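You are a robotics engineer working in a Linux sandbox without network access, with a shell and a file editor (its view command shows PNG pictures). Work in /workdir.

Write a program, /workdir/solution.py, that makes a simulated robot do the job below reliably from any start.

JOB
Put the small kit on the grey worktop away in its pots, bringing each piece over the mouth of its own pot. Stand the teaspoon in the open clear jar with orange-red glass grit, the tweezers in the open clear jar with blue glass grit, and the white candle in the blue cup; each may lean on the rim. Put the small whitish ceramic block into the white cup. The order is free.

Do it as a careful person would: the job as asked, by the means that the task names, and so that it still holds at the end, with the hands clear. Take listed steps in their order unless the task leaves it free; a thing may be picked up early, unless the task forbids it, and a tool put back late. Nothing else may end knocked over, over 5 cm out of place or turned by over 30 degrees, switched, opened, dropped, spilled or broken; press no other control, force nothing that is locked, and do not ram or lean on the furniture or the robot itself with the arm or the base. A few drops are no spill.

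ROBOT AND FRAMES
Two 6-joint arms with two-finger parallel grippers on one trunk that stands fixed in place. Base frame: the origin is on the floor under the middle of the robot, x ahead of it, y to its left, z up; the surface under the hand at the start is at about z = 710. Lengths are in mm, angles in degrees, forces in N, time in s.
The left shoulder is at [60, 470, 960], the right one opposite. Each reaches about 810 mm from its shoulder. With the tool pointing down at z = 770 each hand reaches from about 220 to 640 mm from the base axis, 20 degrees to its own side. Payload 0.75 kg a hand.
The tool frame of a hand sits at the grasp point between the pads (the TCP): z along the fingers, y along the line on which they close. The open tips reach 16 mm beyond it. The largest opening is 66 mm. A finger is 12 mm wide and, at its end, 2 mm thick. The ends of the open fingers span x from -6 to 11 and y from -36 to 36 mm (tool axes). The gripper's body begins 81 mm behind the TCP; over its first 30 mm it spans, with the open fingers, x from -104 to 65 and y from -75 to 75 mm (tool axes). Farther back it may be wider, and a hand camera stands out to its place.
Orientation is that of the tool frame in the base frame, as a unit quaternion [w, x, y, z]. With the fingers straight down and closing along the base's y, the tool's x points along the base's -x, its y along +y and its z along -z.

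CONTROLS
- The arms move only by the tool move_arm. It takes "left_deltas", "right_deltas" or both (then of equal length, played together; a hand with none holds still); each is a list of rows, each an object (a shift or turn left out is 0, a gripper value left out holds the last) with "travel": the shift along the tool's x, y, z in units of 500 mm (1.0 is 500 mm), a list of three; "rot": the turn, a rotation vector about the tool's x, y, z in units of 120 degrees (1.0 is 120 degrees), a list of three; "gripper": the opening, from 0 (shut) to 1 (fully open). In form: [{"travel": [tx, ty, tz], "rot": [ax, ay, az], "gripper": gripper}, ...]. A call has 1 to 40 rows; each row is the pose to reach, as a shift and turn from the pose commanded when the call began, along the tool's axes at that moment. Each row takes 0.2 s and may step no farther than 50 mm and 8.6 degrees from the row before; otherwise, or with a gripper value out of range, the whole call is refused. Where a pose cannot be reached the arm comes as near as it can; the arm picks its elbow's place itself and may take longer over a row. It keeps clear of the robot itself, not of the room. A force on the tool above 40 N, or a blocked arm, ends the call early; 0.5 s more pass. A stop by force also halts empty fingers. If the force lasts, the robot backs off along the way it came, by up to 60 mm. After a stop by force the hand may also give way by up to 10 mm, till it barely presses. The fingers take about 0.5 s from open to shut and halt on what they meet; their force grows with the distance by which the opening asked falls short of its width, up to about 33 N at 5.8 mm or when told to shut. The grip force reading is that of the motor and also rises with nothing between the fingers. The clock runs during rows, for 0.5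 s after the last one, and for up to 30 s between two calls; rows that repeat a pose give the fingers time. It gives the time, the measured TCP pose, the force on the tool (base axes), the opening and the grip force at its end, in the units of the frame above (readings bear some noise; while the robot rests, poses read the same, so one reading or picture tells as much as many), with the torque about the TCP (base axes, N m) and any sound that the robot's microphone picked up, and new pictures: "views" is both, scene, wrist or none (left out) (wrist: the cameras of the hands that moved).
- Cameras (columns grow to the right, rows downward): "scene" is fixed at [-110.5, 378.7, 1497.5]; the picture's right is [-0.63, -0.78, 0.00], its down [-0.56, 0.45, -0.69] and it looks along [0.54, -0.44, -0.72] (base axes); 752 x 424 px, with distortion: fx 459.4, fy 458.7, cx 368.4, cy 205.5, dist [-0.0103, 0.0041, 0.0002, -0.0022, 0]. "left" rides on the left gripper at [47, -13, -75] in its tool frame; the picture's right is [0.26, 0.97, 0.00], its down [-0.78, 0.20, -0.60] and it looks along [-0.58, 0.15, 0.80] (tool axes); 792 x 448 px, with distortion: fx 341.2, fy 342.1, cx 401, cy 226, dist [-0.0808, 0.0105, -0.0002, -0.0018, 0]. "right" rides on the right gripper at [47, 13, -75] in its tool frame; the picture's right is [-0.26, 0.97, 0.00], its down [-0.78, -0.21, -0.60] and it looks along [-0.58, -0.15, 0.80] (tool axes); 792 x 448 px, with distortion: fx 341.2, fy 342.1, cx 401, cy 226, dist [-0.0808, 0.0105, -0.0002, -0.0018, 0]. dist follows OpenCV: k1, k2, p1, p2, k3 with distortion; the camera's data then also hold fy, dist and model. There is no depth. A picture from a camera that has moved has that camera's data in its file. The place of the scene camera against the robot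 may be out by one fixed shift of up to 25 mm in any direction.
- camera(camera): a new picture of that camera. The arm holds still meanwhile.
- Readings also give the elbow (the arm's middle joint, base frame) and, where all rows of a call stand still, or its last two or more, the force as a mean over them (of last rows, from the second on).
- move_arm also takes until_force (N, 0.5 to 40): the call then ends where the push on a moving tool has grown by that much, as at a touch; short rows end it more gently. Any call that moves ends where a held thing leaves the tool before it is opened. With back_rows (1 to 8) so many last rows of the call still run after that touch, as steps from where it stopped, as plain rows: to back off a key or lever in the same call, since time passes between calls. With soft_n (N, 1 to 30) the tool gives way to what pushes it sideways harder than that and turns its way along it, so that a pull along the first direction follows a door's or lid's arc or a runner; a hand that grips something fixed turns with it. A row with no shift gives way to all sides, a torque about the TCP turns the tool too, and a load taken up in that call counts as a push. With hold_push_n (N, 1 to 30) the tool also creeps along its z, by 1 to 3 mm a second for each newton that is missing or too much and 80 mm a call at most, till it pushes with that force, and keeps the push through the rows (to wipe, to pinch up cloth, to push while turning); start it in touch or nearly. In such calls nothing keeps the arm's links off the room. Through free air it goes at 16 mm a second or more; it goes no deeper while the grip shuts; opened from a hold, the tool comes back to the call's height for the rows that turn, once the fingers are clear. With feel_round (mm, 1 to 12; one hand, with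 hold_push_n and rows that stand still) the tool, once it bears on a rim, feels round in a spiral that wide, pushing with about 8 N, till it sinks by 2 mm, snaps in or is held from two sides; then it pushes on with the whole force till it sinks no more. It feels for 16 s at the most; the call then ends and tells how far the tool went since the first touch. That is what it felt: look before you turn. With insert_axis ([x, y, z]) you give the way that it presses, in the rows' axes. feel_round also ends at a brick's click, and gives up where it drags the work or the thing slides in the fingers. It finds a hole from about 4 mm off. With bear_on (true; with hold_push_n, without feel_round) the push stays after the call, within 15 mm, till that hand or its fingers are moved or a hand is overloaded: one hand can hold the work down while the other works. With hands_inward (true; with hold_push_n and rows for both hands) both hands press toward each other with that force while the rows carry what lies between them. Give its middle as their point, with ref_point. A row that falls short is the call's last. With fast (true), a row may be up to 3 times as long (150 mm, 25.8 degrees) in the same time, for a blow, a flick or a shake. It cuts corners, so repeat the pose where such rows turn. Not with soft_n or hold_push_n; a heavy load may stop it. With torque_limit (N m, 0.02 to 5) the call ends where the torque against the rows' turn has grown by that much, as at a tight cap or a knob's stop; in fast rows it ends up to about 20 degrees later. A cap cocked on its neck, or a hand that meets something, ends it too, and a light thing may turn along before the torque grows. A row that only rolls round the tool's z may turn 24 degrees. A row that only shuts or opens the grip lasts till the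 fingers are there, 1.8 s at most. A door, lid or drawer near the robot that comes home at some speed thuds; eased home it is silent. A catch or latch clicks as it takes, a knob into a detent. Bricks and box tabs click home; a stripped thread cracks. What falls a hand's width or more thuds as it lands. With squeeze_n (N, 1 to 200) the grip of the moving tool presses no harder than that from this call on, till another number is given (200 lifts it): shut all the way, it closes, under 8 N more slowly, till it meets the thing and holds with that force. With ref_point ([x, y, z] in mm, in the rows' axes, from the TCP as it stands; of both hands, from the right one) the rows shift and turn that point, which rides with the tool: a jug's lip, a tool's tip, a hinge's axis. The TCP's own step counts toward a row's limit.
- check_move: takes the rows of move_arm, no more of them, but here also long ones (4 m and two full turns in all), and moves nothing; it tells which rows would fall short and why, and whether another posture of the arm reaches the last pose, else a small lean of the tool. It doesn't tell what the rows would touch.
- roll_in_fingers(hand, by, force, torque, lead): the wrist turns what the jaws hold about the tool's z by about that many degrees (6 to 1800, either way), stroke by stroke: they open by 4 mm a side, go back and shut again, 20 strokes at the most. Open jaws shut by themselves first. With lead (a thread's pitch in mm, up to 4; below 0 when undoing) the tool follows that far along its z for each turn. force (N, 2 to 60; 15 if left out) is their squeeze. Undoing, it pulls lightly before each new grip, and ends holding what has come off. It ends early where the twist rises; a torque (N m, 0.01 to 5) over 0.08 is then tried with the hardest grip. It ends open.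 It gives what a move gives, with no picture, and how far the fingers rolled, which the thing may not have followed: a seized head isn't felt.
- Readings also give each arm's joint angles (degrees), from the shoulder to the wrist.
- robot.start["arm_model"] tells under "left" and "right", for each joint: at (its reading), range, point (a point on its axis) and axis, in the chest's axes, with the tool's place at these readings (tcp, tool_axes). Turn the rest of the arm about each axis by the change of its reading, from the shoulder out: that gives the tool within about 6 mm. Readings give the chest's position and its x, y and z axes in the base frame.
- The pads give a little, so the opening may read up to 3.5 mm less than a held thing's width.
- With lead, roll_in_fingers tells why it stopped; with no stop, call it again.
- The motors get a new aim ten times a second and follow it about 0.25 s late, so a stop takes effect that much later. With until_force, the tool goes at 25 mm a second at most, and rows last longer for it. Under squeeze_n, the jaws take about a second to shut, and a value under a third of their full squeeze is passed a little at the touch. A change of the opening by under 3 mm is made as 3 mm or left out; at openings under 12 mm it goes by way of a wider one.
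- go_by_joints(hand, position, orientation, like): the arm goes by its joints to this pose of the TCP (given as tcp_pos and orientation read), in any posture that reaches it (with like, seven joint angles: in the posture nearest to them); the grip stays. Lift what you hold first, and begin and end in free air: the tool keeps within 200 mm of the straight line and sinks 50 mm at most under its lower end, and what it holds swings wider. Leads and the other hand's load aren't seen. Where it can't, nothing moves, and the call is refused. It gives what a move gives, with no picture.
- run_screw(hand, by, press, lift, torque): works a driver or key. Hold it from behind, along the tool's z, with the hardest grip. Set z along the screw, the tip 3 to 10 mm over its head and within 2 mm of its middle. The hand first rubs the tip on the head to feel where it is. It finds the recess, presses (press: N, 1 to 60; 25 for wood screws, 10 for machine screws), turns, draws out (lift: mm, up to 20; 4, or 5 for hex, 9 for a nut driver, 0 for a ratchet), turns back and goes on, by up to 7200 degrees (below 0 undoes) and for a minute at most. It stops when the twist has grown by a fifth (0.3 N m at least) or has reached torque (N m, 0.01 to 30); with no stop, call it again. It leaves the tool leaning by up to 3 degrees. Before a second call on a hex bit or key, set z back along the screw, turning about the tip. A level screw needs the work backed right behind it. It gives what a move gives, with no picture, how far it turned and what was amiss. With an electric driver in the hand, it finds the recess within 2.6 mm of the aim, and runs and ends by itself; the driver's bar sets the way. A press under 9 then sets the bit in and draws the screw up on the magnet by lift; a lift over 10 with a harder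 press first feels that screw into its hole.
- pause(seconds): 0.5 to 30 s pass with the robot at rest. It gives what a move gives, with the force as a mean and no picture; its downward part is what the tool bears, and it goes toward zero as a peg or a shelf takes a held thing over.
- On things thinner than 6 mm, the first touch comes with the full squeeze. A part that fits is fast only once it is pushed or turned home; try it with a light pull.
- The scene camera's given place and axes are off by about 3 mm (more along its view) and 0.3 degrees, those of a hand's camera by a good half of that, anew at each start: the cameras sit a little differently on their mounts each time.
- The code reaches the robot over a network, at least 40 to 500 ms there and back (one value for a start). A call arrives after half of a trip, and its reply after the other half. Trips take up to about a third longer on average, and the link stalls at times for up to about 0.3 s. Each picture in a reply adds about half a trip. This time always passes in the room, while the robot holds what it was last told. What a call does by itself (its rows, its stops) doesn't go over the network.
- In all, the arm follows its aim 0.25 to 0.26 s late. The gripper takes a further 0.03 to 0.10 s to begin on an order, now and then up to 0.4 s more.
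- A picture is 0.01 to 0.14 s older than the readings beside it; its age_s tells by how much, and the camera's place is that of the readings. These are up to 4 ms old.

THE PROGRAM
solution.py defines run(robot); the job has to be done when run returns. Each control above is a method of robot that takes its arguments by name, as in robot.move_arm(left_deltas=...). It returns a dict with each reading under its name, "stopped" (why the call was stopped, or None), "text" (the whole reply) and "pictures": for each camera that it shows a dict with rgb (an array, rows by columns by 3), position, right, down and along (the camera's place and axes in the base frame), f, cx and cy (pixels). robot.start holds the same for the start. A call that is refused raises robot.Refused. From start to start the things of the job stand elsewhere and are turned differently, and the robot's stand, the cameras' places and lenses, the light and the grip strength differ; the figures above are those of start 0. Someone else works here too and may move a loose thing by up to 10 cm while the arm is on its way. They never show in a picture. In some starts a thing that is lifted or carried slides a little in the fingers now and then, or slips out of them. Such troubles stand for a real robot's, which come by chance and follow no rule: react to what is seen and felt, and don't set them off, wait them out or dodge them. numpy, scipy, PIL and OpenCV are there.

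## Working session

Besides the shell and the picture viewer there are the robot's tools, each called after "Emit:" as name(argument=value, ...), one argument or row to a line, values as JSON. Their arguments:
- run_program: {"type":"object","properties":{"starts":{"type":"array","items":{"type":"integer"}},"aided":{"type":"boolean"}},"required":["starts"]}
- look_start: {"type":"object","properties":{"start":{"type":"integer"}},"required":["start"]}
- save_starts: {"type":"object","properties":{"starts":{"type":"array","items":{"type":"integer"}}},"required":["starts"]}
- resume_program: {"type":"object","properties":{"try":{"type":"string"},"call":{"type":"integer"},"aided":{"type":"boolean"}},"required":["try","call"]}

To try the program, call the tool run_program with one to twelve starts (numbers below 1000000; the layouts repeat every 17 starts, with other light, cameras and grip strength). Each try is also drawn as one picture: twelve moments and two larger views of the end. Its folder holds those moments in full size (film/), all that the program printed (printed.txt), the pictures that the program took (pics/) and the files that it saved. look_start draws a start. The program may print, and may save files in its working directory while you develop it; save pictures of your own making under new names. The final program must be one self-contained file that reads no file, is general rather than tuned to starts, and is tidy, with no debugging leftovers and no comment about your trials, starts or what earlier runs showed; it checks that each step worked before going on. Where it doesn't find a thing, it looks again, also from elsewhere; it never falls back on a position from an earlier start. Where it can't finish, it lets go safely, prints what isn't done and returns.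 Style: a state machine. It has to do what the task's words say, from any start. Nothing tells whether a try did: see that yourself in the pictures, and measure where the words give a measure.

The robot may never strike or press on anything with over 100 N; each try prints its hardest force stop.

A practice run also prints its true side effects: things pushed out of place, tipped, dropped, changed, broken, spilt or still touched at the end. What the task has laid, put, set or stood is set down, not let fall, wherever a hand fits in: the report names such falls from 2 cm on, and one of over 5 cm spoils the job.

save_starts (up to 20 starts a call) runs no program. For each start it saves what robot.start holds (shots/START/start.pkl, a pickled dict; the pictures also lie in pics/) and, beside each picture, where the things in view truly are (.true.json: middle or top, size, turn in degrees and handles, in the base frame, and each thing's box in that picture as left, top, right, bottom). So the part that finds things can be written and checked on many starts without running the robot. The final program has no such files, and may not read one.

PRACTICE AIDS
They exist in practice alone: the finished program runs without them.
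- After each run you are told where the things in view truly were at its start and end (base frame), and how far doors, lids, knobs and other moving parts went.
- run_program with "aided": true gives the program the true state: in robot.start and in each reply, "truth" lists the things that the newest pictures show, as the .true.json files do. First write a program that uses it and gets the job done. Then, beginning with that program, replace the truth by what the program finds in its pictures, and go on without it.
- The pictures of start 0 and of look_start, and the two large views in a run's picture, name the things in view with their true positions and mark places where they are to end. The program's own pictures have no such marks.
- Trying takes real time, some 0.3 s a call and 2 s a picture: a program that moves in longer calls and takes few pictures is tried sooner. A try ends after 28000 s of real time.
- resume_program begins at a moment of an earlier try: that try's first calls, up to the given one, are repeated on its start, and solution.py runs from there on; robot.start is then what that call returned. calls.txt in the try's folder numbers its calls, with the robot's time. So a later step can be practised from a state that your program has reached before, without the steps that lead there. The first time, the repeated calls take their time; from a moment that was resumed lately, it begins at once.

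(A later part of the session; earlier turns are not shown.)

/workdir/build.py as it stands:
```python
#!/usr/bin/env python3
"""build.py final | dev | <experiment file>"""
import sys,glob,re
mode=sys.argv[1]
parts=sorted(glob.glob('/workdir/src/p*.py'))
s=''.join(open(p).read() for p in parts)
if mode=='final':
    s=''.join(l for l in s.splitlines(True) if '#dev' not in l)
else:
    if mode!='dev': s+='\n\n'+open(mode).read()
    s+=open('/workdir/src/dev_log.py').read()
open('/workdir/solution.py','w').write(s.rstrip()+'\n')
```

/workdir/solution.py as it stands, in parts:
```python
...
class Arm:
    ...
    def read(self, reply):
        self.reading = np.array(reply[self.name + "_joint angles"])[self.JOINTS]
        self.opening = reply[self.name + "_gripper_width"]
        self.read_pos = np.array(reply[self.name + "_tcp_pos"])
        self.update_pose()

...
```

```bash
cd /workdir && cat src/p50_plan.py
```

```text
# ------------------------------------------------------------------ planning

LEAN, OPENING, PENALTY = 3, 5, 6
GOOD_MERIT = 9.0


@dataclass
class Hold:
    """How a piece sits in a hand, in tool axes: its frame, its foot and the way from top to foot."""
    piece: Piece
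    pos: np.ndarray
    rot: np.ndarray
    foot: np.ndarray
    axis: np.ndarray

    @property
    def radius(self):
        return self.piece.width / 2

    def points(self):
        return self.foot - np.linspace(0, self.piece.span, 9)[:, None] * self.axis

    def moved(self, turn, shift):
        return Hold(self.piece, turn @ self.pos + shift, turn @ self.rot, turn @ self.foot + shift, turn @ self.axis)

    def upright(self, foot, yaw):
        """The tool's pose that stands the piece on this point."""
        tilt = np.degrees(np.arctan2(self.axis[0], self.axis[2]))
        rot = euler("Z", yaw) @ TOOL_DOWN @ euler("Y", -tilt)
        return foot - rot @ self.foot, rot


@dataclass
class Plan:
    """A straight move down, as postures from its top to its end, and how good it is."""
    merit: float = -np.inf
    arm: Arm = None
    postures: np.ndarray = None
    grip: np.ndarray = None
    shifting: bool = False


def grasp_poses(piece, grips, middle=None, yaw=None):
    """The tool's poses for grips, and the foot and axis of the piece in the base frame.

    A grip is a row of: which end is the foot, the distance from the foot, the tool's tilt toward
    the foot, its lean to the side, whether it is turned half round, the opening and a penalty.
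    """
    middle, yaw = (piece.pos, piece.yaw) if middle is None else (middle, yaw)
    end, reach, tilt, lean, flip, opening, _ = np.moveaxis(grips, -1, 0)
    yaw = yaw + end * (90 if piece.standing else 180)
    rot = euler("Z", yaw + 180) @ TOOL_DOWN @ euler("XYZ", lean, tilt, 180 * flip)
    if piece.standing:
        return middle + reach[..., None] * UP, rot, middle, -UP
    axis = heading(yaw)
    foot = middle + axis * piece.length / 2 + UP * piece.height / 2
    tips = carried(FINGERTIPS + np.multiply.outer(opening / 2, FINGERTIPS * [0, 1, 0]), np.zeros(3), rot)
    pos = foot - reach[..., None] * axis - tips.mean(-2)
    pos[..., 2] = TABLE_Z - tips[..., 2].min(-1)
    return pos, rot, foot, axis


def hold_for(piece, grip):
    pos, rot, foot, axis = grasp_poses(piece, grip, UP * TABLE_Z, 0.0)
    return Hold(piece, (UP * TABLE_Z - pos) @ rot, rot.T, (foot - pos) @ rot, axis @ rot)


def rate(bench, arm, pos, rot, height, opening, ignore):
    """Merits and postures for straight moves down to these poses from `height` above them.

    The merit is the clearance in mm, less some points for a posture near a joint's stop,
    a stretched elbow or a straight wrist.
    """
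    line = pos[:, None] + np.array([height, height / 2, 0])[:, None] * UP
    q = np.stack([arm.solve(line, rot[:, None], branch) for branch in (1, -1)], 1)
    with np.errstate(invalid="ignore"):
        bend = np.minimum(abs(q[..., 4]), abs(q[..., 4] - arm.zero[4]))
        ease = np.min([arm.leeway(q) - 4, 2 * (bend - 8), q[..., 2] - arm.crank - 22], 0).min(-1)
        ease = np.minimum(ease, 30 - abs(np.diff(q, axis=2)).max((2, 3)))
        ease = np.nan_to_num(ease, nan=-1.0) - 1e-3 * abs(np.nan_to_num(q[:, :, 0, 3]))
    branch = np.argmax(np.minimum(ease, 16) - abs(np.nan_to_num(q[:, :, 0, 3])) / 30 - 99 * (ease < 0), 1)
    q, ease = q[np.arange(len(q)), branch], ease[np.arange(len(q)), branch]
    gap = np.zeros(len(q))
    if (ease > 0).any():
        opening = np.broadcast_to(opening, len(q))[ease > 0, None]
        gap[ease > 0] = bench.clearance(arm, q[ease > 0], opening, ignore=ignore, others=[arm.partner.home]).min(-1)
    merit = np.minimum(gap, 20) + 0.1 * np.minimum(gap, 50) + 0.3 * np.minimum(ease - 16, 0)
    return np.where(gap > 3, merit, -np.inf), q


def rate_grips(bench, arm, piece, grips, middle=None, yaw=None):
    pos, rot, _, _ = grasp_poses(piece, grips, middle, yaw)
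    merit, q = rate(bench, arm, pos, rot, HOVER, grips[:, OPENING], [piece])
    return merit - grips[:, PENALTY], q


def plan_place(bench, arm, hold, yaws=np.arange(0.0, 360.0, 10.0)):
    """From over the pot's mouth down to its floor."""
    piece, pot = hold.piece, hold.piece.pot
    depth = pot.floor + piece.drop
    pos, rot = hold.upright(pot.pos + depth * UP, yaws)
    merit, q = rate(bench, arm, pos, rot, pot.height + OVER_RIM - depth, piece.gape,
                    [piece, pot] if piece.standing else [piece])
    return Plan(merit.max(), arm, q[np.argmax(merit)])


def plan_pick(bench, piece):
    """The best pick, judged together with the placing that its hold allows."""
    best = Plan()
    for arm in bench.arms:
        merits, postures = rate_grips(bench, arm, piece, piece.grips)
        for k in np.argsort(-merits):
            if merits[k] <= best.merit:
                break
            grip = piece.grips[k]
            merit = min(merits[k], plan_place(bench, arm, hold_for(piece, grip)).merit - grip[PENALTY])
            if merit > best.merit:
                best = Plan(merit, arm, postures[k], grip)
    return best


def plan_shift(bench, piece):
    """The best pick that only serves to lay the piece elsewhere."""
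    plans = []
    for arm in bench.arms:
        merits, postures = rate_grips(bench, arm, piece, piece.shifts)
        k = np.argmax(merits)
        plans.append(Plan(merits[k], arm, postures[k], piece.shifts[k], shifting=True))
    return max(plans, key=lambda plan: plan.merit)


def plan_grip(bench, piece):
    """A pick that leads straight to the pot if there is a good one, else the better of the two kinds."""
    direct = plan_pick(bench, piece)
    if direct.merit >= GOOD_MERIT:
        return direct
    shift = plan_shift(bench, piece)
    return shift if shift.merit - 3 - 4 * piece.shifted > direct.merit else direct


def plan_lay(bench, arm, piece, grip):
    """Where to lay a held piece so that it can be gripped well; also returns its place and yaw."""
    spots = grid(np.arange(bench.edge_x + 50, bench.shelf_x - 60, 35), np.arange(-525, 526, 35),
                 np.arange(0, 360, 30))
    middle, yaw = np.c_[spots[:, :2], np.full(len(spots), TABLE_Z)], spots[:, 2]
    body = middle[:, None] + heading(yaw)[:, None] * np.linspace(-0.5, 0.5, 5)[:, None] * piece.length
    room = np.minimum(bench.distance(body, [piece]), body[..., 0] - bench.edge_x).min(1)
    cost = norm(middle - arm.pos) / 40 + np.maximum(70 - room, 0) / 5
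    keep = [k for k in np.argsort(cost) if room[k] > 30][:400]
    middle, yaw, cost = middle[keep], yaw[keep], cost[keep]
    merits, postures = rate_grips(bench, arm, piece, np.tile(grip, (len(keep), 1)), middle, yaw)
    again = np.full(len(keep), -np.inf)
    for other, flip in itertools.product(bench.arms, (0, 1)):
        best = np.r_[piece.grips[0, :4], flip, piece.grips[0, OPENING], 0]
        placing = plan_place(bench, other, hold_for(piece, best)).merit
        if placing > 10:
            picking, _ = rate_grips(bench, other, piece, np.tile(best, (len(keep), 1)), middle, yaw)
            again = np.maximum(again, np.minimum(picking, placing))
    total = np.minimum(merits + grip[PENALTY], 18) + np.clip(again, -20, 22) - cost
    if not np.isfinite(total).any():
        raise Trouble(f"no spot to lay the {piece.name}")
    k = np.argmax(total)
    return Plan(merits[k], arm, postures[k], grip), middle[k], yaw[k]


def plan_watch(bench, placing, piece):
    """Postures, best first, from which the other hand sees the pot and the piece over it from the side."""
    holder, arm, pot = placing.arm, placing.arm.partner, piece.pot
    heights = np.linspace(0, pot.height + OVER_RIM + piece.span, 6)
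    sights = np.r_[pot.pos + heights[:, None] * UP, ring(pot.pos, pot.width / 2, 4)]
    turn, distance, slope, spin, nod = grid(np.arange(0, 360, 15), (250, 310, 380), (24, 38),
                                            np.arange(0, 360, 45), (8, 22)).T
    gaze = euler("ZYZ", turn, 90 + slope, spin) @ euler("X", -nod)
    eye = pot.pos + heights[-1] / 2 * UP - distance[:, None] * euler("ZY", turn, 90 + slope)[..., 2]
    rot = gaze @ arm.camera.tool_rot.T
    pos = eye - rot @ arm.camera.tool_pos
    pixels = arm.camera.pixels((sights - eye[:, None]) @ gaze).astype(np.float32)
    shown = cv2.remap(arm.camera.free, pixels, None, cv2.INTER_NEAREST).mean(1)
    aside = abs(unit(pot.pos + heights[-1] / 2 * UP - eye) @ holder.pose_at(placing.postures[0])[1][:, 1])
    ranked = []
    for branch in (1, -1):
        q = arm.solve(pos, rot, branch)
        good = np.flatnonzero((arm.leeway(q) > 4) & (shown > 0.65) & (aside > 0.45))
        if not len(good):
            continue
        q = q[good]
        gap = bench.clearance(arm, q, FULL_OPENING, others=[holder.q, *placing.postures])
        rays = sights + np.linspace(0.05, 0.8, 8)[:, None, None, None] * (eye[good, None] - sights)
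        room = np.min([bench.distance(rays, [pot]), ball_gaps(rays, 0, all_balls(holder, holder.q))], 0)
        merit = (np.minimum(gap, 50) + np.minimum(arm.leeway(q), 15) + 100 * shown[good] * (room.min(0) > 5).mean(1)
                 + 60 * np.minimum(aside[good], 0.75) - abs(q[:, 3]) / 10 - distance[good] / 20)
        ranked += zip(merit[gap > 20], q[gap > 20])
    return [q for _, q in sorted(ranked, key=lambda entry: -entry[0])]


def route(bench, arm, goal):
    """Postures that lead to the goal through free air, by way of up to two others."""
    def gaps(a, b):
        q = np.linspace(a, b, int(abs(b - a).max() / 4) + 2)
        gap = bench.clearance(arm, q, arm.opening, arm.hold)
        return np.minimum(gap, arm.pose_at(q)[0][:, 2] - TABLE_Z - 40)

    if arm.leeway(goal) < 0 or gaps(goal, goal).min() < 0:
        raise Trouble(f"no room for the {arm.name} arm")
    needed = min(22, gaps(arm.q, arm.q).min() - 3, gaps(goal, goal).min() - 3)
    if gaps(arm.q, goal).min() >= needed:
        return [goal]
    chance = np.random.default_rng(0)
    spread = np.array([15, 20, 20, 30, 30, 30]) * chance.random((1500, 1)) * 2
    ways = arm.q + chance.random((1500, 1)) * (goal - arm.q) + chance.normal(size=(1500, 6)) * spread
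    ways = ways[(arm.leeway(ways) > 5) & (bench.clearance(arm, ways, arm.opening, arm.hold) > needed + 5)]
    weights = np.array([3, 3, 3, 1, 1, 0.5])
    ways = ways[np.argsort(norm((ways - arm.q) * weights) + norm((ways - goal) * weights))]
    firsts, lasts = [], []
    for way in ways[:250]:
        first, last = gaps(arm.q, way).min() >= needed, gaps(way, goal).min() >= needed
        if first and last:
            return [way, goal]
        firsts += [way] * int(first)
        lasts += [way] * int(last)
    for a, b in itertools.product(firsts[:12], lasts[:12]):
        if gaps(a, b).min() >= needed:
            return [a, b, goal]
    raise Trouble(f"no free way for the {arm.name} arm")


def travel(bench, arm, goal):
    for way in route(bench, arm, goal):
        legs = int((abs(way - arm.q) / [35, 35, 35, 70, 60, 100]).max()) + 1
        for q in np.linspace(arm.q, way, legs + 1)[1:]:
            arm.swing(q)


def park(bench, arm):
    if abs(arm.q - arm.home).max() > 4:
        travel(bench, arm, arm.home)


def rise(bench, arm):
    """Lift the hand straight up till it is in free air, as far as the arm reaches."""
    line = arm.pos + np.arange(0.0, 170.0, 8.0)[:, None] * UP
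    way = arm.solve(line, arm.rot, np.sign(arm.q[4]))
    way = way[np.cumprod(arm.leeway(way) > 0) > 0]
    free = (bench.clearance(arm, way, arm.opening, arm.hold) > 18) & (line[:len(way), 2] > TABLE_Z + HOVER)
    arm.follow(way[1:np.argmax(free) + 1 if free.any() else None])


def grip_table(ends, reaches, tilts, leans, openings, weights, penalty=0.0):
    """All grips of these values. Each list begins with its best; straying from it costs by the weights."""
    rows = grid(ends, reaches, tilts, leans, (0, 1), openings)
    return np.c_[rows, abs(rows - rows[0])[:, [1, 2, 3, 5]] @ weights + penalty]


def make_things():
    """The pieces, in the order in which they are put away, and the pots."""
    orange = Pot("jar with orange-red grit", grit_shape("orange"), 67, 67, 114, mouth=29, floor=9)
    blue = Pot("jar with blue grit", grit_shape("blue"), 67, 67, 114, mouth=29, floor=9)
    blue_cup = Pot("blue cup", cup_shape("teal"), 76, 76, 56, mouth=33, floor=4)
    white_cup = Pot("white cup", cup_shape("pale"), 76, 76, 56, mouth=33, floor=4)
    steep, tilts, leans = (15, 10, 20, 25, 30), (0, -8, 8, -16, 16, -24, 24, -32, 32), (0, -10, 10, -20, 20)
    tweezers = Piece(
        "tweezers", TWEEZERS, 159, 18, 5, pot=blue, girth=(2, 18),
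        grips=np.r_[grip_table((0,), (124,), steep, (0,), (28,), (0, 0.2, 0, 0)),
                    grip_table((0,), (150,), steep, (0,), (33,), (0, 0.2, 0, 0), 4),
                    grip_table((1,), (128,), steep, (0,), (28,), (0, 0.2, 0, 0), 5)],
        shifts=np.r_[grip_table((0,), (90, 75, 65, 55, 42), tilts, leans, (30, 22), (0.03, 0.08, 0.3, 0.15)),
                     grip_table((0,), (122, 105), tilts, (0,), (30, 21), (0, 0.08, 0, 0.15), 1)])
    teaspoon = Piece(
        "teaspoon", SPOON, 140, 29, 14, pot=orange, girth=(2, 12),
        grips=grip_table((0,), (127,), (25, 15, 20, 30, 35), (0,), (28,), (0, 0.2, 0, 0)),
        shifts=grip_table((0,), (70, 55, 90, 110), tilts, leans, (28, 20), (0.05, 0.08, 0.3, 0.15)))
    candle = Piece(
        "candle", CANDLE, 134, 18, 18, pot=blue_cup, girth=(13, 20),
        grips=grip_table((0,), (85, 75, 100), (25, 5, 10, 15, 20, 35), (0, -12, 12), (38,), (0.03, 0.1, 0.15, 0)),
        shifts=grip_table((0,), (65, 45, 85, 30), tilts, leans, (38, 30), (0.05, 0.08, 0.15, 0.15)))
    on_end = dict(shape=block_shape(90, 26, 50), length=37, width=37, height=50, drop=2,
                  grips=grip_table((0, 1), (48,), tilts, (0,), (46,), (0, 0.2, 0, 0)),
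                  shifts=grip_table((0, 1), (48,), tilts + (-45, 45), (0,), (46, 39), (0, 0.1, 0, 0.15)))
    on_side = dict(shape=block_shape(180, 50, 26), length=56, width=32, height=26, drop=16,
                   grips=grip_table((0,), (28,), tilts, (0,), (46,), (0, 0.2, 0, 0)),
                   shifts=grip_table((0,), (26,), tilts + (-45, 45), leans, (46, 39), (0, 0.1, 0.2, 0.15)))
    block = Piece("block", pot=white_cup, girth=(21, 28), standing=True, **on_end)
    block.forms = [on_end, on_side]
    return [tweezers, teaspoon, block, candle], [orange, blue, blue_cup, white_cup]
```

```bash
cd /workdir && cat src/p60_job.py; cat tools/dev.py tools/plantest.py
```

```text
# ------------------------------------------------------------------ the job

WORKTOP_SPOTS = [(300, 340, 1100, -15, -17, 0), (340, 340, 1100, -15, -2, 0), (370, 340, 1100, -15, 12, 0),
                 (370, 120, 1080, -15, 6, 0), (330, 120, 1080, -15, -7, 0), (290, 130, 1060, -15, -16, 0)]
SHELF_SPOTS = [(330, 250, 980, 0, 10, 0), (320, 20, 990, -10, 15, 0), (330, 400, 960, -30, 10, 0),
               (350, 250, 940, 30, 20, 0), (350, 100, 940, -50, 25, 0), (350, 200, 940, -20, 30, -90),
               (350, 200, 940, -20, 30, 90), (380, 230, 940, -35, 75, 150), (380, 100, 940, -25, 70, 170),
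               (380, 310, 950, 0, 65, 170)]
ELSEWHERE = np.array([(0, 0, 0, 0, 0, 0), (-20, -80, -50, 15, 0, 0), (0, 90, -40, -15, 4, 0)])

State = Enum("State", "SURVEY SEARCH CHOOSE APPROACH GRASP LAY WATCH CARRY LOWER RELEASE CHECK RECOVER FINISH DONE")


class Job:
    """The state machine. Each state is the method of its name, which returns the next state."""

    TRIES, TROUBLES = 7, 20

    def __init__(self, robot):
        self.robot = robot
        self.arms = [Arm(robot, "left"), Arm(robot, "right")]
        for arm, partner in zip(self.arms, self.arms[::-1]):
            arm.partner, arm.home = partner, arm.posture(*WORKTOP_SPOTS[0])
            arm.camera = View(arm, robot.start["pictures"][arm.name])
        self.pieces, self.pots = make_things()
        self.bench = Bench(self.arms, self.pots + self.pieces[::-1])
        self.piece = self.picking = self.placing = self.empty_pot = self.failed = None
        self.searches = self.troubles = 0
        self.unconfirmed = set()

    def run(self):
        state = State.SURVEY
        while state is not State.DONE:
            note("STATE", state.name, self.piece.name if self.piece else "")  #dev
            try:
                state = getattr(self, state.name.lower())()
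            except Trouble as trouble:
                note("TROUBLE", trouble)  #dev
                print(f"{state.name.lower()}: {trouble}")
                self.failed, self.troubles = state, self.troubles + 1
                state = State.RECOVER if self.troubles < self.TROUBLES else State.FINISH

    # looking round

    def tour(self, spots, opening, offset):
        """Pictures from these spots, by one hand after the other; spots without room are left out."""
        views = []
        for arm in self.arms:
            park(self.bench, arm.partner)
            park(self.bench, arm)
            arm.grip(opening)
            for spot in spots + offset:
                try:
                    travel(self.bench, arm, arm.posture(*spot))
                except Stopped:
                    raise
                except Trouble:
                    continue
                views.append(arm.look())
            park(self.bench, arm)
        return views

    def locate(self, views):
        """Find every thing afresh. A piece that lies on the worktop is not in its pot."""
        sheets = [worktop_sheet(self.bench, view) for view in views]
        for thing in self.bench.things:
            if not find(self.bench, sheets, thing):
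                thing.pos = None
            elif thing in self.pieces:
                thing.pot.content = None
        self.searches += 1

    def survey(self):
        for arm in self.arms[::-1]:
            arm.swing(arm.home)
        views = [arm.camera for arm in self.arms]
        for offset in ELSEWHERE:
            views += self.tour(SHELF_SPOTS, FULL_OPENING, offset / 3)
            worktop = self.tour(WORKTOP_SPOTS, 0, offset)
            views += worktop
            try:
                find_furniture(self.bench, calibrate(self.arms, views), worktop)
            except Trouble as trouble:
                print(f"survey: {trouble}")
                continue
            EXTRA["cal"] = [np.r_[arm.zero, arm.mount, arm.shift] for arm in self.arms], self.bench.shelf_x, self.bench.edge_x  #dev
            self.locate(worktop)
            return State.CHOOSE
        return State.FINISH

    def search(self):
        self.locate(self.tour(WORKTOP_SPOTS, 0, ELSEWHERE[self.searches % len(ELSEWHERE)]))
        return State.CHOOSE

    def choose(self):
        """Take the first piece that no other piece is in the way of; with none, look round again."""
        waiting = [piece for piece in self.pieces if piece.pot.content is None and piece.tries < self.TRIES]
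        cleared = self.bench.with_only(self.pots)
        self.piece, self.picking = None, Plan()
        for piece in waiting:
            if piece.pos is None or piece.pot.pos is None:
                continue
            plan = plan_grip(self.bench, piece)
            hindered = plan.merit < GOOD_MERIT and plan_grip(cleared, piece).merit >= plan.merit + 3
            if not hindered or plan.merit > self.picking.merit:
                self.piece, self.picking = piece, plan
            if not hindered:
                break
        if self.piece is None:
            return State.SEARCH if self.searches < (len(ELSEWHERE) if waiting else 1) else State.FINISH
        note("plan", self.piece.name, self.picking.arm.name, self.picking.grip, self.picking.merit, self.picking.shifting)  #dev
        self.searches = 0
        return State.APPROACH

    # picking up

    def approach(self):
        """Come down round the piece, and see at each stage that it and its neighbours are in place."""
        bench, piece, arm = self.bench, self.piece, self.picking.arm
        park(bench, arm.partner)
        arm.grip(self.picking.grip[OPENING])
        travel(bench, arm, self.picking.postures[0])
        for height, tolerance in ((HOVER, 13), (32, 10), (5, 7)):
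            pos, rot, _, _ = grasp_poses(piece, self.picking.grip)
            arm.glide(pos + height * UP, rot)
            sheet = worktop_sheet(bench, arm.look())
            note("at", height, arm.pos - pos - height * UP, true_state(self.robot, piece))  #dev
            if height == HOVER and piece.tries < 2:
                for pot in self.pots:
                    if pot.pos is not None and has_moved(bench, sheet, pot):
                        raise Trouble(f"the {pot.name} is not where it was")
            sighting = recheck(bench, sheet, piece)
            if sighting.seen < 0.12:
                continue
            if sighting.contrast > 0.55:
                piece.put(sighting.place)
            if sighting.contrast < 0.25 or norm(grasp_poses(piece, self.picking.grip)[0] - pos) > tolerance:
                raise Trouble(f"the {piece.name} is not where it was")
        return State.GRASP

    def grasp(self):
        piece, arm = self.piece, self.picking.arm
        pos, rot, _, _ = grasp_poses(piece, self.picking.grip)
        if piece.standing:
            arm.settle(pos, rot)
        else:
            arm.touch_down(pos, rot)
            if self.picking.grip[LEAN]:
                arm.grip(self.picking.grip[OPENING] - 9)
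                arm.touch_down(pos - 1.5 * UP, rot)
        try:
            arm.grip(0)
        except Stopped:
            arm.grip(0)
        note("shut", arm.opening, arm.pos - pos, np.array(self.robot.last[arm.name + "_ft_force"]))  #dev
        if not piece.girth[0] < arm.opening < piece.girth[1]:
            raise Trouble(f"the fingers shut to {arm.opening:.0f} mm on the {piece.name}")
        arm.hold, piece.pos = hold_for(piece, self.picking.grip), None
        arm.glide(pos + HOVER * UP, rot)
        return State.LAY if self.picking.shifting else State.WATCH

    def lay(self):
        """Lay the piece on a free spot, where it can be gripped well."""
        piece, arm = self.piece, self.picking.arm
        park(self.bench, arm.partner)
        laying, middle, yaw = plan_lay(self.bench, arm, piece, self.picking.grip)
        travel(self.bench, arm, laying.postures[0])
        pos, rot, _, _ = grasp_poses(piece, self.picking.grip, middle, yaw)
        arm.glide(pos + 12 * UP, rot)
        arm.glide(pos + UP, rot, 3.0)
        self.let_go(arm, self.picking.grip[OPENING])
        piece.put(np.r_[middle[:2], yaw])
        piece.shifted += 1
        rise(self.bench, arm)
        return State.CHOOSE if self.picking.shifting else State.SEARCH

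    def let_go(self, arm, opening):
        arm.hold = None
        arm.grip(opening)
        self.robot.pause(seconds=1.0)

    # putting away

    def pot_in_place(self, view):
        """Whether the pot still stands where it did; if not, its new place is looked for in the view."""
        pot, sheet = self.piece.pot, worktop_sheet(self.bench, view)
        if not has_moved(self.bench, sheet, pot):
            return True
        if not find(self.bench, [sheet], pot):
            raise Trouble(f"the {pot.name} is not where it was")
        self.piece.tries += 1
        return False

    def watch(self):
        """Post the other hand where it sees the pot, and take a picture of the pot while it is empty."""
        bench, arm = self.bench, self.picking.arm
        self.placing = plan_place(bench, arm, arm.hold)
        if self.placing.merit == -np.inf or self.piece.tries >= self.TRIES:
            raise Trouble(f"the {self.piece.name} can't be brought to its pot")
        arm.partner.grip(FULL_OPENING)
        for q in plan_watch(bench, self.placing, self.piece)[:12]:
            try:
                travel(bench, arm.partner, q)
            except Stopped:
                raise
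            except Trouble:
                continue
            self.empty_pot = arm.partner.look()
            return State.CARRY if self.pot_in_place(self.empty_pot) else State.WATCH
        raise Trouble(f"no view of the {self.piece.pot.name}")

    def measure_hold(self, view):
        """How the piece now sits in the fingers, from the other hand's view; None if it isn't made out."""
        arm, hold = self.picking.arm, self.picking.arm.hold
        middle = arm.pos + arm.rot @ hold.points().mean(0)
        sheet = change_sheet(self.empty_pot, view, middle, unit(arm.rot[:, 1] * [1, 1, 0]))
        pivot = arm.pos + arm.rot @ (hold.foot - hold.axis * (hold.foot @ hold.axis))
        turn, shift, contrast, seen = fit_upright(sheet, self.piece.shape, arm.pos + arm.rot @ hold.pos,
                                                  arm.rot @ hold.rot, pivot, (60, 18, 4))
        note("hold", arm.opening, arm.pos + arm.rot @ hold.foot - self.piece.pot.pos, true_state(self.robot, self.piece))  #dev
        if contrast < 0.3 or seen < 0.25:
            return None
        return hold.moved(arm.rot.T @ turn @ arm.rot, (turn @ arm.pos + shift - arm.pos) @ arm.rot)

    def carry(self):
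        """Bring the piece upright over the pot's mouth, and correct for how it sits in the fingers."""
        bench, pot, arm = self.bench, self.piece.pot, self.picking.arm
        travel(bench, arm, self.placing.postures[0])
        for _ in range(4):
            view = arm.partner.look()
            if not self.pot_in_place(view):
                park(bench, arm)
                return State.WATCH
            arm.hold = self.measure_hold(view) or arm.hold
            yaw = bearing(arm.rot[:, 1]) - 90
            self.placing = plan_place(bench, arm, arm.hold, yaw + np.array([0.0]))
            if self.placing.merit == -np.inf:
                park(bench, arm)
                self.piece.tries += 1
                return State.WATCH
            pos, rot = arm.pose_at(self.placing.postures[0])
            miss = norm((arm.pos + arm.rot @ arm.hold.foot - pot.pos)[:2])
            lean = norm(turn_vector(rot @ arm.rot.T))
            arm.settle(pos, rot)
            if miss < 7 and lean < 5:
                return State.LOWER
        raise Trouble(f"the {self.piece.name} doesn't come to rest over its pot")

    def lower(self):
        """Down into the mouth, and on to the floor if the pot and the piece are still as they were."""
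        pot, arm = self.piece.pot, self.picking.arm
        pos, rot = arm.pose_at(self.placing.postures[-1])
        inside = pot.height - pot.floor - self.piece.drop - 15
        for height in (inside, 0):
            arm.glide(pos + height * UP, rot, 5.0)
            view = arm.partner.look()
            hold = self.measure_hold(view)
            swung = hold is not None and height > 0 and norm(hold.foot - arm.hold.foot) > 15
            if swung or has_moved(self.bench, worktop_sheet(self.bench, view), pot):
                self.piece.tries += 1
                rise(self.bench, arm)
                park(self.bench, arm)
                return State.WATCH
        return State.RELEASE

    def release(self):
        arm = self.picking.arm
        self.let_go(arm, self.piece.gape)
        self.piece.pot.content = self.piece
        arm.glide(*arm.pose_at(self.placing.postures[0]), 6.0)
        park(self.bench, arm)
        return State.CHECK

    def check(self):
        """See that the piece has stayed in its pot; if it isn't seen there, look round."""
        piece, pot, watcher = self.piece, self.piece.pot, self.picking.arm.partner
        view = watcher.look()
        park(self.bench, watcher)
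        hold = hold_for(piece, self.picking.grip)
        foot = pot.pos + pot.floor * UP
        pos, rot = hold.upright(foot, bearing(self.picking.arm.pose_at(self.placing.postures[0])[1][:, 1]) - 90)
        sheet = change_sheet(self.empty_pot, view, foot + piece.span / 2 * UP, unit((view.pos - foot) * [1, 1, 0]))
        _, _, contrast, _ = fit_upright(sheet, piece.shape, pos + rot @ hold.pos, rot @ hold.rot, foot, (36, 6, 20))
        note("check", true_state(self.robot, piece))  #dev
        if contrast > 0.2:
            self.unconfirmed.discard(piece)
            return State.CHOOSE
        self.unconfirmed.add(piece)
        return State.SEARCH

    # trouble, and the end

    def recover(self):
        """Set down what is still held, get the hands clear and look round again."""
        if self.bench.edge_x is None:
            return State.SURVEY if self.troubles < 3 else State.FINISH
        if self.piece:
            self.piece.tries += 1
            arm = self.picking.arm
            if not arm.empty and self.failed not in (State.LAY, State.RECOVER):
                rise(self.bench, arm)
                self.picking.shifting = False
                return State.LAY
            self.set_down(arm)
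        for arm in self.arms:
            rise(self.bench, arm)
        return State.SEARCH

    def set_down(self, arm):
        """Let go of whatever is in the fingers, as low as it goes at this spot."""
        if not arm.empty:
            line = arm.pos - np.arange(0.0, 400.0, 6.0)[:, None] * UP
            way = arm.solve(line, arm.rot, np.sign(arm.q[4]))
            room = (arm.leeway(way) > 0) & (self.bench.clearance(arm, way, arm.opening, arm.hold) > 3)
            arm.follow(way[np.cumprod(room) > 0])
        self.let_go(arm, self.picking.grip[OPENING])

    def finish(self):
        for arm in self.arms:
            try:
                if arm.hold:
                    self.set_down(arm)
                rise(self.bench, arm)
                park(self.bench, arm)
            except Trouble as trouble:
                print(f"finish: {trouble}")
        for piece in self.pieces:
            if piece.pot.content is None:
                print(f"Not done: the {piece.name} is not in the {piece.pot.name}.")
            elif piece in self.unconfirmed:
                print(f"The {piece.name} was let go in the {piece.pot.name}, but not seen there afterwards.")
        return State.DONE


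def run(robot):
    Job(robot).run()
import sys,glob,pickle,json,types,numpy as np,cv2
np.set_printoptions(suppress=True,linewidth=200,precision=1)
S=types.ModuleType('S'); sys.modules['S']=S
S.note=lambda *a:None; S.EXTRA={}
exec(compile(''.join(open(p).read() for p in sorted(glob.glob('/workdir/src/p*.py'))),'sol','exec'),S.__dict__)
def unpack(r):
    r=dict(r); r['pictures']={c:dict(p,rgb=cv2.imdecode(p['rgb'],1)) for c,p in r.get('pictures',{}).items()}; return r
def load(run): return [(n,k,unpack(r)) for n,k,r in pickle.load(open(f'/workdir/runs/{run}/log.pkl','rb'))]
class Rob: pass
def views(log,ncal=22,cache=None):
    rob=Rob(); rob.start=log[0][2]; arms=[S.Arm(rob,h) for h in('left','right')]; arms[0].partner,arms[1].partner=arms[1],arms[0]
    def gen():
        for i,(n,k,r) in enumerate(log):
            for a in arms:
                if a.name+'_joint angles' in r: a.read(r)
            for a in arms:
                if a.name in r['pictures']:
                    v=S.View(a,r['pictures'][a.name]); v.i=i; v.truth=r.get('truth'); v.reply=r; yield v
    return arms,gen()
def survey(run,ncal=22):
    log=load(run); arms,g=views(log); V=[v for _,v in zip(range(ncal),g)]
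    pts=S.calibrate(arms,V); return log,arms,V,pts,g
def truth_of(s):
    T={}
    for c in ['scene','left','right']:
        for t in json.load(open(f'/workdir/shots/{s%17}/pics/000_{c}.true.json'))['things']: T[(t['name'],tuple(t.get('centre',t.get('top'))))]=t
    return name_truth(T.values())
def name_truth(L):
    o={}
    for t in L:
        n=t['name']; c=np.array(t.get('centre',t.get('top')))
        k={'teaspoon':'teaspoon','tweezers':'tweezers','spare candle':'candle','tall kiln post':'block','jar use orange':'jar with orange-red grit','jar use blue':'jar with blue grit','cup':'blue cup'}.get(n)
        if k: o[k]=dict(t,c=c)
    for t in L:
        if t['name']=='mixing cup':
            c=np.array(t['centre'])
            if 'blue cup' in o: o['blue cup' if np.linalg.norm(o['blue cup']['c'][:2]-c[:2])<20 else 'white cup']=dict(t,c=c)
            else: o['blue cup' if c[1]>100 else 'white cup']=dict(t,c=c)
    return o
def mosaic(ims,n,path='/workdir/view/a.png',f=1.0):
    ims=[cv2.resize(i,None,fx=f,fy=f,interpolation=cv2.INTER_AREA if f<1 else cv2.INTER_CUBIC) if f!=1 else i for i in ims]
    ims=[np.dstack([i]*3) if i.ndim==2 else i for i in ims]
    H=max(i.shape[0] for i in ims);W=max(i.shape[1] for i in ims)
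    ims=[np.pad(i,((0,H-i.shape[0]),(0,W-i.shape[1]),(0,0))) for i in ims]
    while len(ims)%n: ims.append(np.zeros_like(ims[0]))
    cv2.imwrite(path,np.vstack([np.hstack(ims[i:i+n]) for i in range(0,len(ims),n)])[...,::-1])
def poly(im,v,P,col=(0,255,0),closed=True): cv2.polylines(im,[(v.project(np.array(P,float))*16).round().astype(np.int32)],closed,col,1,cv2.LINE_AA,4)
def overlay(v,T):
    im=v.rgb.copy(); im[v.free==0]=im[v.free==0]//2+np.array([40,0,0],np.uint8)
    for k,t in T.items():
        b=np.r_[t['c'][:2],710.]
        if ((b-v.pos)@v.rot)[2]<60: continue
        if 'cup' in k: poly(im,v,S.ring(b+[0,0,56],37))
        elif 'jar' in k: poly(im,v,S.ring(b+[0,0,114],29)); poly(im,v,S.ring(b,33))
        elif k=='block': poly(im,v,b+[0,0,50]+S.heading(t['yaw']+45+np.arange(4)*90.)*18.4)
        else:
            d=S.heading(t['yaw']+(90 if k=='candle' else 0))*max(t['size'])/2; poly(im,v,[t['c']-d,t['c']+d],closed=False)
    return im
import os
def cal(run,n=34):
    """log, arms, survey views, rest generator, with cached calibration"""
    log=load(run); arms,g=views(log); V=[v for _,v in zip(range(n),g)]
    f=f'/workdir/runs/{run}/cal.pkl'
    if os.path.exists(f):
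        z,P,pts=pickle.load(open(f,'rb'))
        for a,e in zip(arms,z): a.set_errors(e)
        for v,(p,r) in zip(V,P): v.pos,v.rot=p,r; v.mask_robot()
    else:
        pts=S.calibrate(arms,V); pickle.dump(([np.r_[a.zero,a.mount,a.shift] for a in arms],[(v.pos,v.rot) for v in V],pts),open(f,'wb'))
    return log,arms,V,pts,g
def start_of(run): return int(run.split('start')[1])
R8=['008_start%d'%s for s in (2,9,11,14,15,16,24)]
def replay(run):
    """log, arms and all views of a full run, with that run's own calibration"""
    log=load(run); X=pickle.load(open(f'/workdir/runs/{run}/extra.pkl','rb')); arms,g=views(log)
    for a,e in zip(arms,X['cal'][0]): a.set_errors(e)
    V={v.i:v for v in g if v.i>0}
    pieces,pots=S.make_things(); b=S.Bench(arms,pots+pieces[::-1]); b.shelf_x,b.edge_x=X['cal'][1:]
    return log,arms,V,b,{t.name:t for t in b.things}
def draw(v,solids,im=None,col=(0,255,0)):
    im=v.rgb.copy() if im is None else im
    for s in solids: cv2.polylines(im,[cv2.convexHull((v.project(s)*16).round().astype(np.int32))],True,col,1,cv2.LINE_AA,4)
    return im
import sys; sys.path.insert(0,'/workdir/tools')
from dev import *
import time
def setup(s):
    rob=Rob(); rob.start=pickle.load(open(f'/workdir/shots/{s}/start.pkl','rb')); J=S.Job(rob); b=J.bench
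    for a in J.arms: a.q=a.home; a.pos,a.rot=a.pose_at(a.q)
    T=truth_of(s)
    for t in b.things:
        if t.name in T: t.put(np.r_[T[t.name]['c'][:2],T[t.name]['yaw']+(90 if t.name=='candle' else 0)])
        else: t.pos=np.array({12:[530,200,710.],13:[498,106,710.]}[s])
    b.shelf_x=T['candle']['c'][0]+297; b.edge_x=b.shelf_x-375
    return J
def go(b,a,q):
    r=S.route(b,a,q); a.q=q; a.pos,a.rot=a.pose_at(q); return len(r)
if __name__=='__main__':
  for s in map(int,sys.argv[1:]):
    J=setup(s); b=J.bench; out=[]; t0=time.time()
    for _ in range(9):
        if J.choose().name!='APPROACH': break
        p,pl=J.piece,J.picking; a=pl.arm; o=p.name[:4]+f" {a.name[0]}{pl.grip[:6].astype(int)} {pl.merit:.0f}"
        try:
            go(b,a.partner,a.partner.home); a.opening=pl.grip[5]; R=[go(b,a,pl.postures[0])]; a.hold=S.hold_for(p,pl.grip); p.pos=None; a.opening=10
            if pl.shifting:
                la,m,y=S.plan_lay(b,a,p,pl.grip); R+=[go(b,a,la.postures[0])]; p.put(np.r_[m[:2],y]); p.shifted+=1; a.hold=None; o+=f" SHIFT->{m[:2].astype(int)} {y:.0f}"
            else:
                pc=S.plan_place(b,a,a.hold); W=S.plan_watch(b,pc,p); o+=f" w{len(W)}"
                R+=[go(b,a.partner,W[0]),go(b,a,pc.postures[0])]; a.hold=None; p.pot.content=p; a.opening=p.gape; R+=[go(b,a,a.home),go(b,a.partner,a.partner.home)]
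            o+=' '+''.join(map(str,R))
        except (S.Trouble,IndexError) as t: o+=f' !!{t}'; out.append(o); break
        out.append(' '.join(o.split()))
    print(s,' | '.join(out),'LEFT' if any(p.pot.content is None for p in J.pieces) else '',round(time.time()-t0,1))
```

```bash
cd /workdir && ./build.py dev && python -c "import ast;ast.parse(open('solution.py').read())" && ls runs | tail -5
```

```text
008_start2
008_start24
008_start9
009_start0
009_start1
```

Emit:
run_program(
  starts=[0,1],
  aided=true,
)

```text
start 0: the program ran to its end; ended at 374 s after 235 calls; force stops 0; side effects: kiln post is still touched; picture: runs/010_start0/film.png
truly, at the start (base frame, mm): teaspoon middle [320.0, -46.0, 717.0], turned -102.0 degrees; jar use orange top [486.0, -21.0, 714.0], turned -41.0 degrees; tweezers middle [394.0, 130.0, 711.0], turned -108.0 degrees; jar use blue top [535.0, 119.0, 714.0], turned 84.0 degrees; spare candle middle [353.0, 330.0, 719.0], turned -90.0 degrees; cup top [514.0, 292.0, 714.0], turned 98.0 degrees; tall kiln post middle [416.0, -239.0, 735.0], turned -169.0 degrees; mixing cup middle [533.0, -159.0, 738.0], turned 73.0 degrees; frit jar middle [486.0, -21.0, 767.0], turned -41.0 degrees; frit stock jar middle [699.0, 310.0, 1065.0], turned -84.0 degrees; frit stock jar middle [704.0, 229.0, 1065.0], turned -82.0 degrees; jar lid middle [700.0, 239.0, 968.0], turned -109.0 degrees; jar lid middle [699.0, 310.0, 1117.0], turned -84.0 degrees; jar lid middle [701.0, 318.0, 968.0], turned -98.0 degrees; frit stock jar middle [693.0, 154.0, 1065.0], turned -104.0 degrees; jar lid middle [704.0, 229.0, 1117.0], turned -82.0 degrees
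truly, at the end (base frame, mm): teaspoon middle [495.0, -29.0, 789.0], turned 146.0 degrees; jar use orange top [486.0, -21.0, 714.0], turned -41.0 degrees; tweezers middle [520.0, 120.0, 802.0], turned 167.0 degrees; jar use blue top [535.0, 119.0, 714.0], turned 84.0 degrees; spare candle middle [353.0, 330.0, 719.0], turned -90.0 degrees; tall kiln post middle [535.0, -159.0, 808.0], turned -30.0 degrees; mixing cup middle [533.0, -159.0, 738.0], turned 73.0 degrees; frit jar middle [486.0, -21.0, 767.0], turned -41.0 degrees; tweezers arm middle [514.0, 120.0, 814.0], turned to -0.0 degrees (shut 0.0, open 4.0); powder stock jar middle [698.0, -147.0, 960.0], turned -96.0 degrees; powder stock jar middle [694.0, -221.0, 960.0], turned -89.0 degrees; powder stock jar middle [705.0, -60.0, 960.0], turned -82.0 degrees; frit jar middle [535.0, 119.0, 767.0], turned 84.0 degrees; powder stock jar middle [693.0, -293.0, 960.0], turned -86.0 degrees; jar lid middle [698.0, -147.0, 1012.0], turned -96.0 degrees; jar lid middle [694.0, -221.0, 1012.0], turned -89.0 degrees
truly, parts that move: tweezers arm turns from 0 (shut) to 4 (open) degrees: -0 at the start, -0 to -0 on the way, -0 at the end
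approach: the tweezers is not where it was
EXC  line 757, in sample
    image = (self.valid * (1 if cue is None else 2 * self.cues[cue] - 1)).astype(np.float32)
                                                     ~~~~~~~~~^^^^^
KeyError: 'light'

start 1: the program ran to its end; ended at 401 s after 277 calls; force stops 0; side effects: kiln post is still touched; picture: runs/010_start1/film.png
truly, at the start (base frame, mm): teaspoon middle [352.0, -229.0, 717.0], turned -101.0 degrees; jar use orange top [478.0, -43.0, 714.0], turned 106.0 degrees; tweezers middle [477.0, 353.0, 711.0], turned 81.0 degrees; jar use blue top [462.0, 92.0, 714.0], turned 93.0 degrees; spare candle middle [353.0, 280.0, 719.0], turned -90.0 degrees; cup top [512.0, 207.0, 714.0], turned 129.0 degrees; tall kiln post middle [515.0, -339.0, 735.0], turned -6.0 degrees; mixing cup middle [490.0, -208.0, 738.0], turned 45.0 degrees; frit jar middle [462.0, 92.0, 767.0], turned 93.0 degrees; mixing cup middle [512.0, 207.0, 738.0], turned 129.0 degrees; frit jar middle [478.0, -43.0, 767.0], turned 106.0 degrees; jar lid middle [700.0, 189.0, 968.0], turned -109.0 degrees; jar lid middle [701.0, 268.0, 968.0], turned -98.0 degrees; frit stock jar middle [699.0, 260.0, 1065.0], turned -84.0 degrees; tweezers arm middle [479.0, 365.0, 715.0], turned to -0.0 degrees (shut 0.0, open 4.0); frit stock jar middle [700.0, 189.0, 916.0], turned -109.0 degrees
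truly, at the end (base frame, mm): teaspoon middle [488.0, -45.0, 789.0], turned 144.0 degrees; jar use orange top [478.0, -43.0, 714.0], turned 106.0 degrees; tweezers middle [449.0, 98.0, 802.0], turned 159.0 degrees; jar use blue top [462.0, 92.0, 714.0], turned 93.0 degrees; spare candle middle [353.0, 280.0, 719.0], turned -90.0 degrees; cup top [512.0, 207.0, 714.0], turned 129.0 degrees; tall kiln post middle [491.0, -215.0, 820.0], turned -28.0 degrees; mixing cup middle [490.0, -208.0, 738.0], turned 45.0 degrees; frit jar middle [478.0, -43.0, 767.0], turned 106.0 degrees; powder stock jar middle [698.0, -197.0, 960.0], turned -96.0 degrees; powder stock jar middle [695.0, -271.0, 960.0], turned -89.0 degrees; tweezers arm middle [443.0, 98.0, 813.0], turned to -0.0 degrees (shut 0.0, open 4.0); powder stock jar middle [705.0, -110.0, 960.0], turned -82.0 degrees; powder stock jar middle [693.0, -343.0, 960.0], turned -86.0 degrees; jar lid middle [698.0, -197.0, 1012.0], turned -96.0 degrees; frit jar middle [462.0, 92.0, 767.0], turned 93.0 degrees
truly, parts that move: tweezers arm turns from 0 (shut) to 4 (open) degrees: -0 at the start, -0 to 0.4 on the way, -0 at the end
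approach: the blue cup is not where it was
grasp: the fingers shut to 0 mm on the teaspoon
EXC  line 757, in sample
    image = (self.valid * (1 if cue is None else 2 * self.cues[cue] - 1)).astype(np.float32)
                                                     ~~~~~~~~~^^^^^
KeyError: 'light'
```

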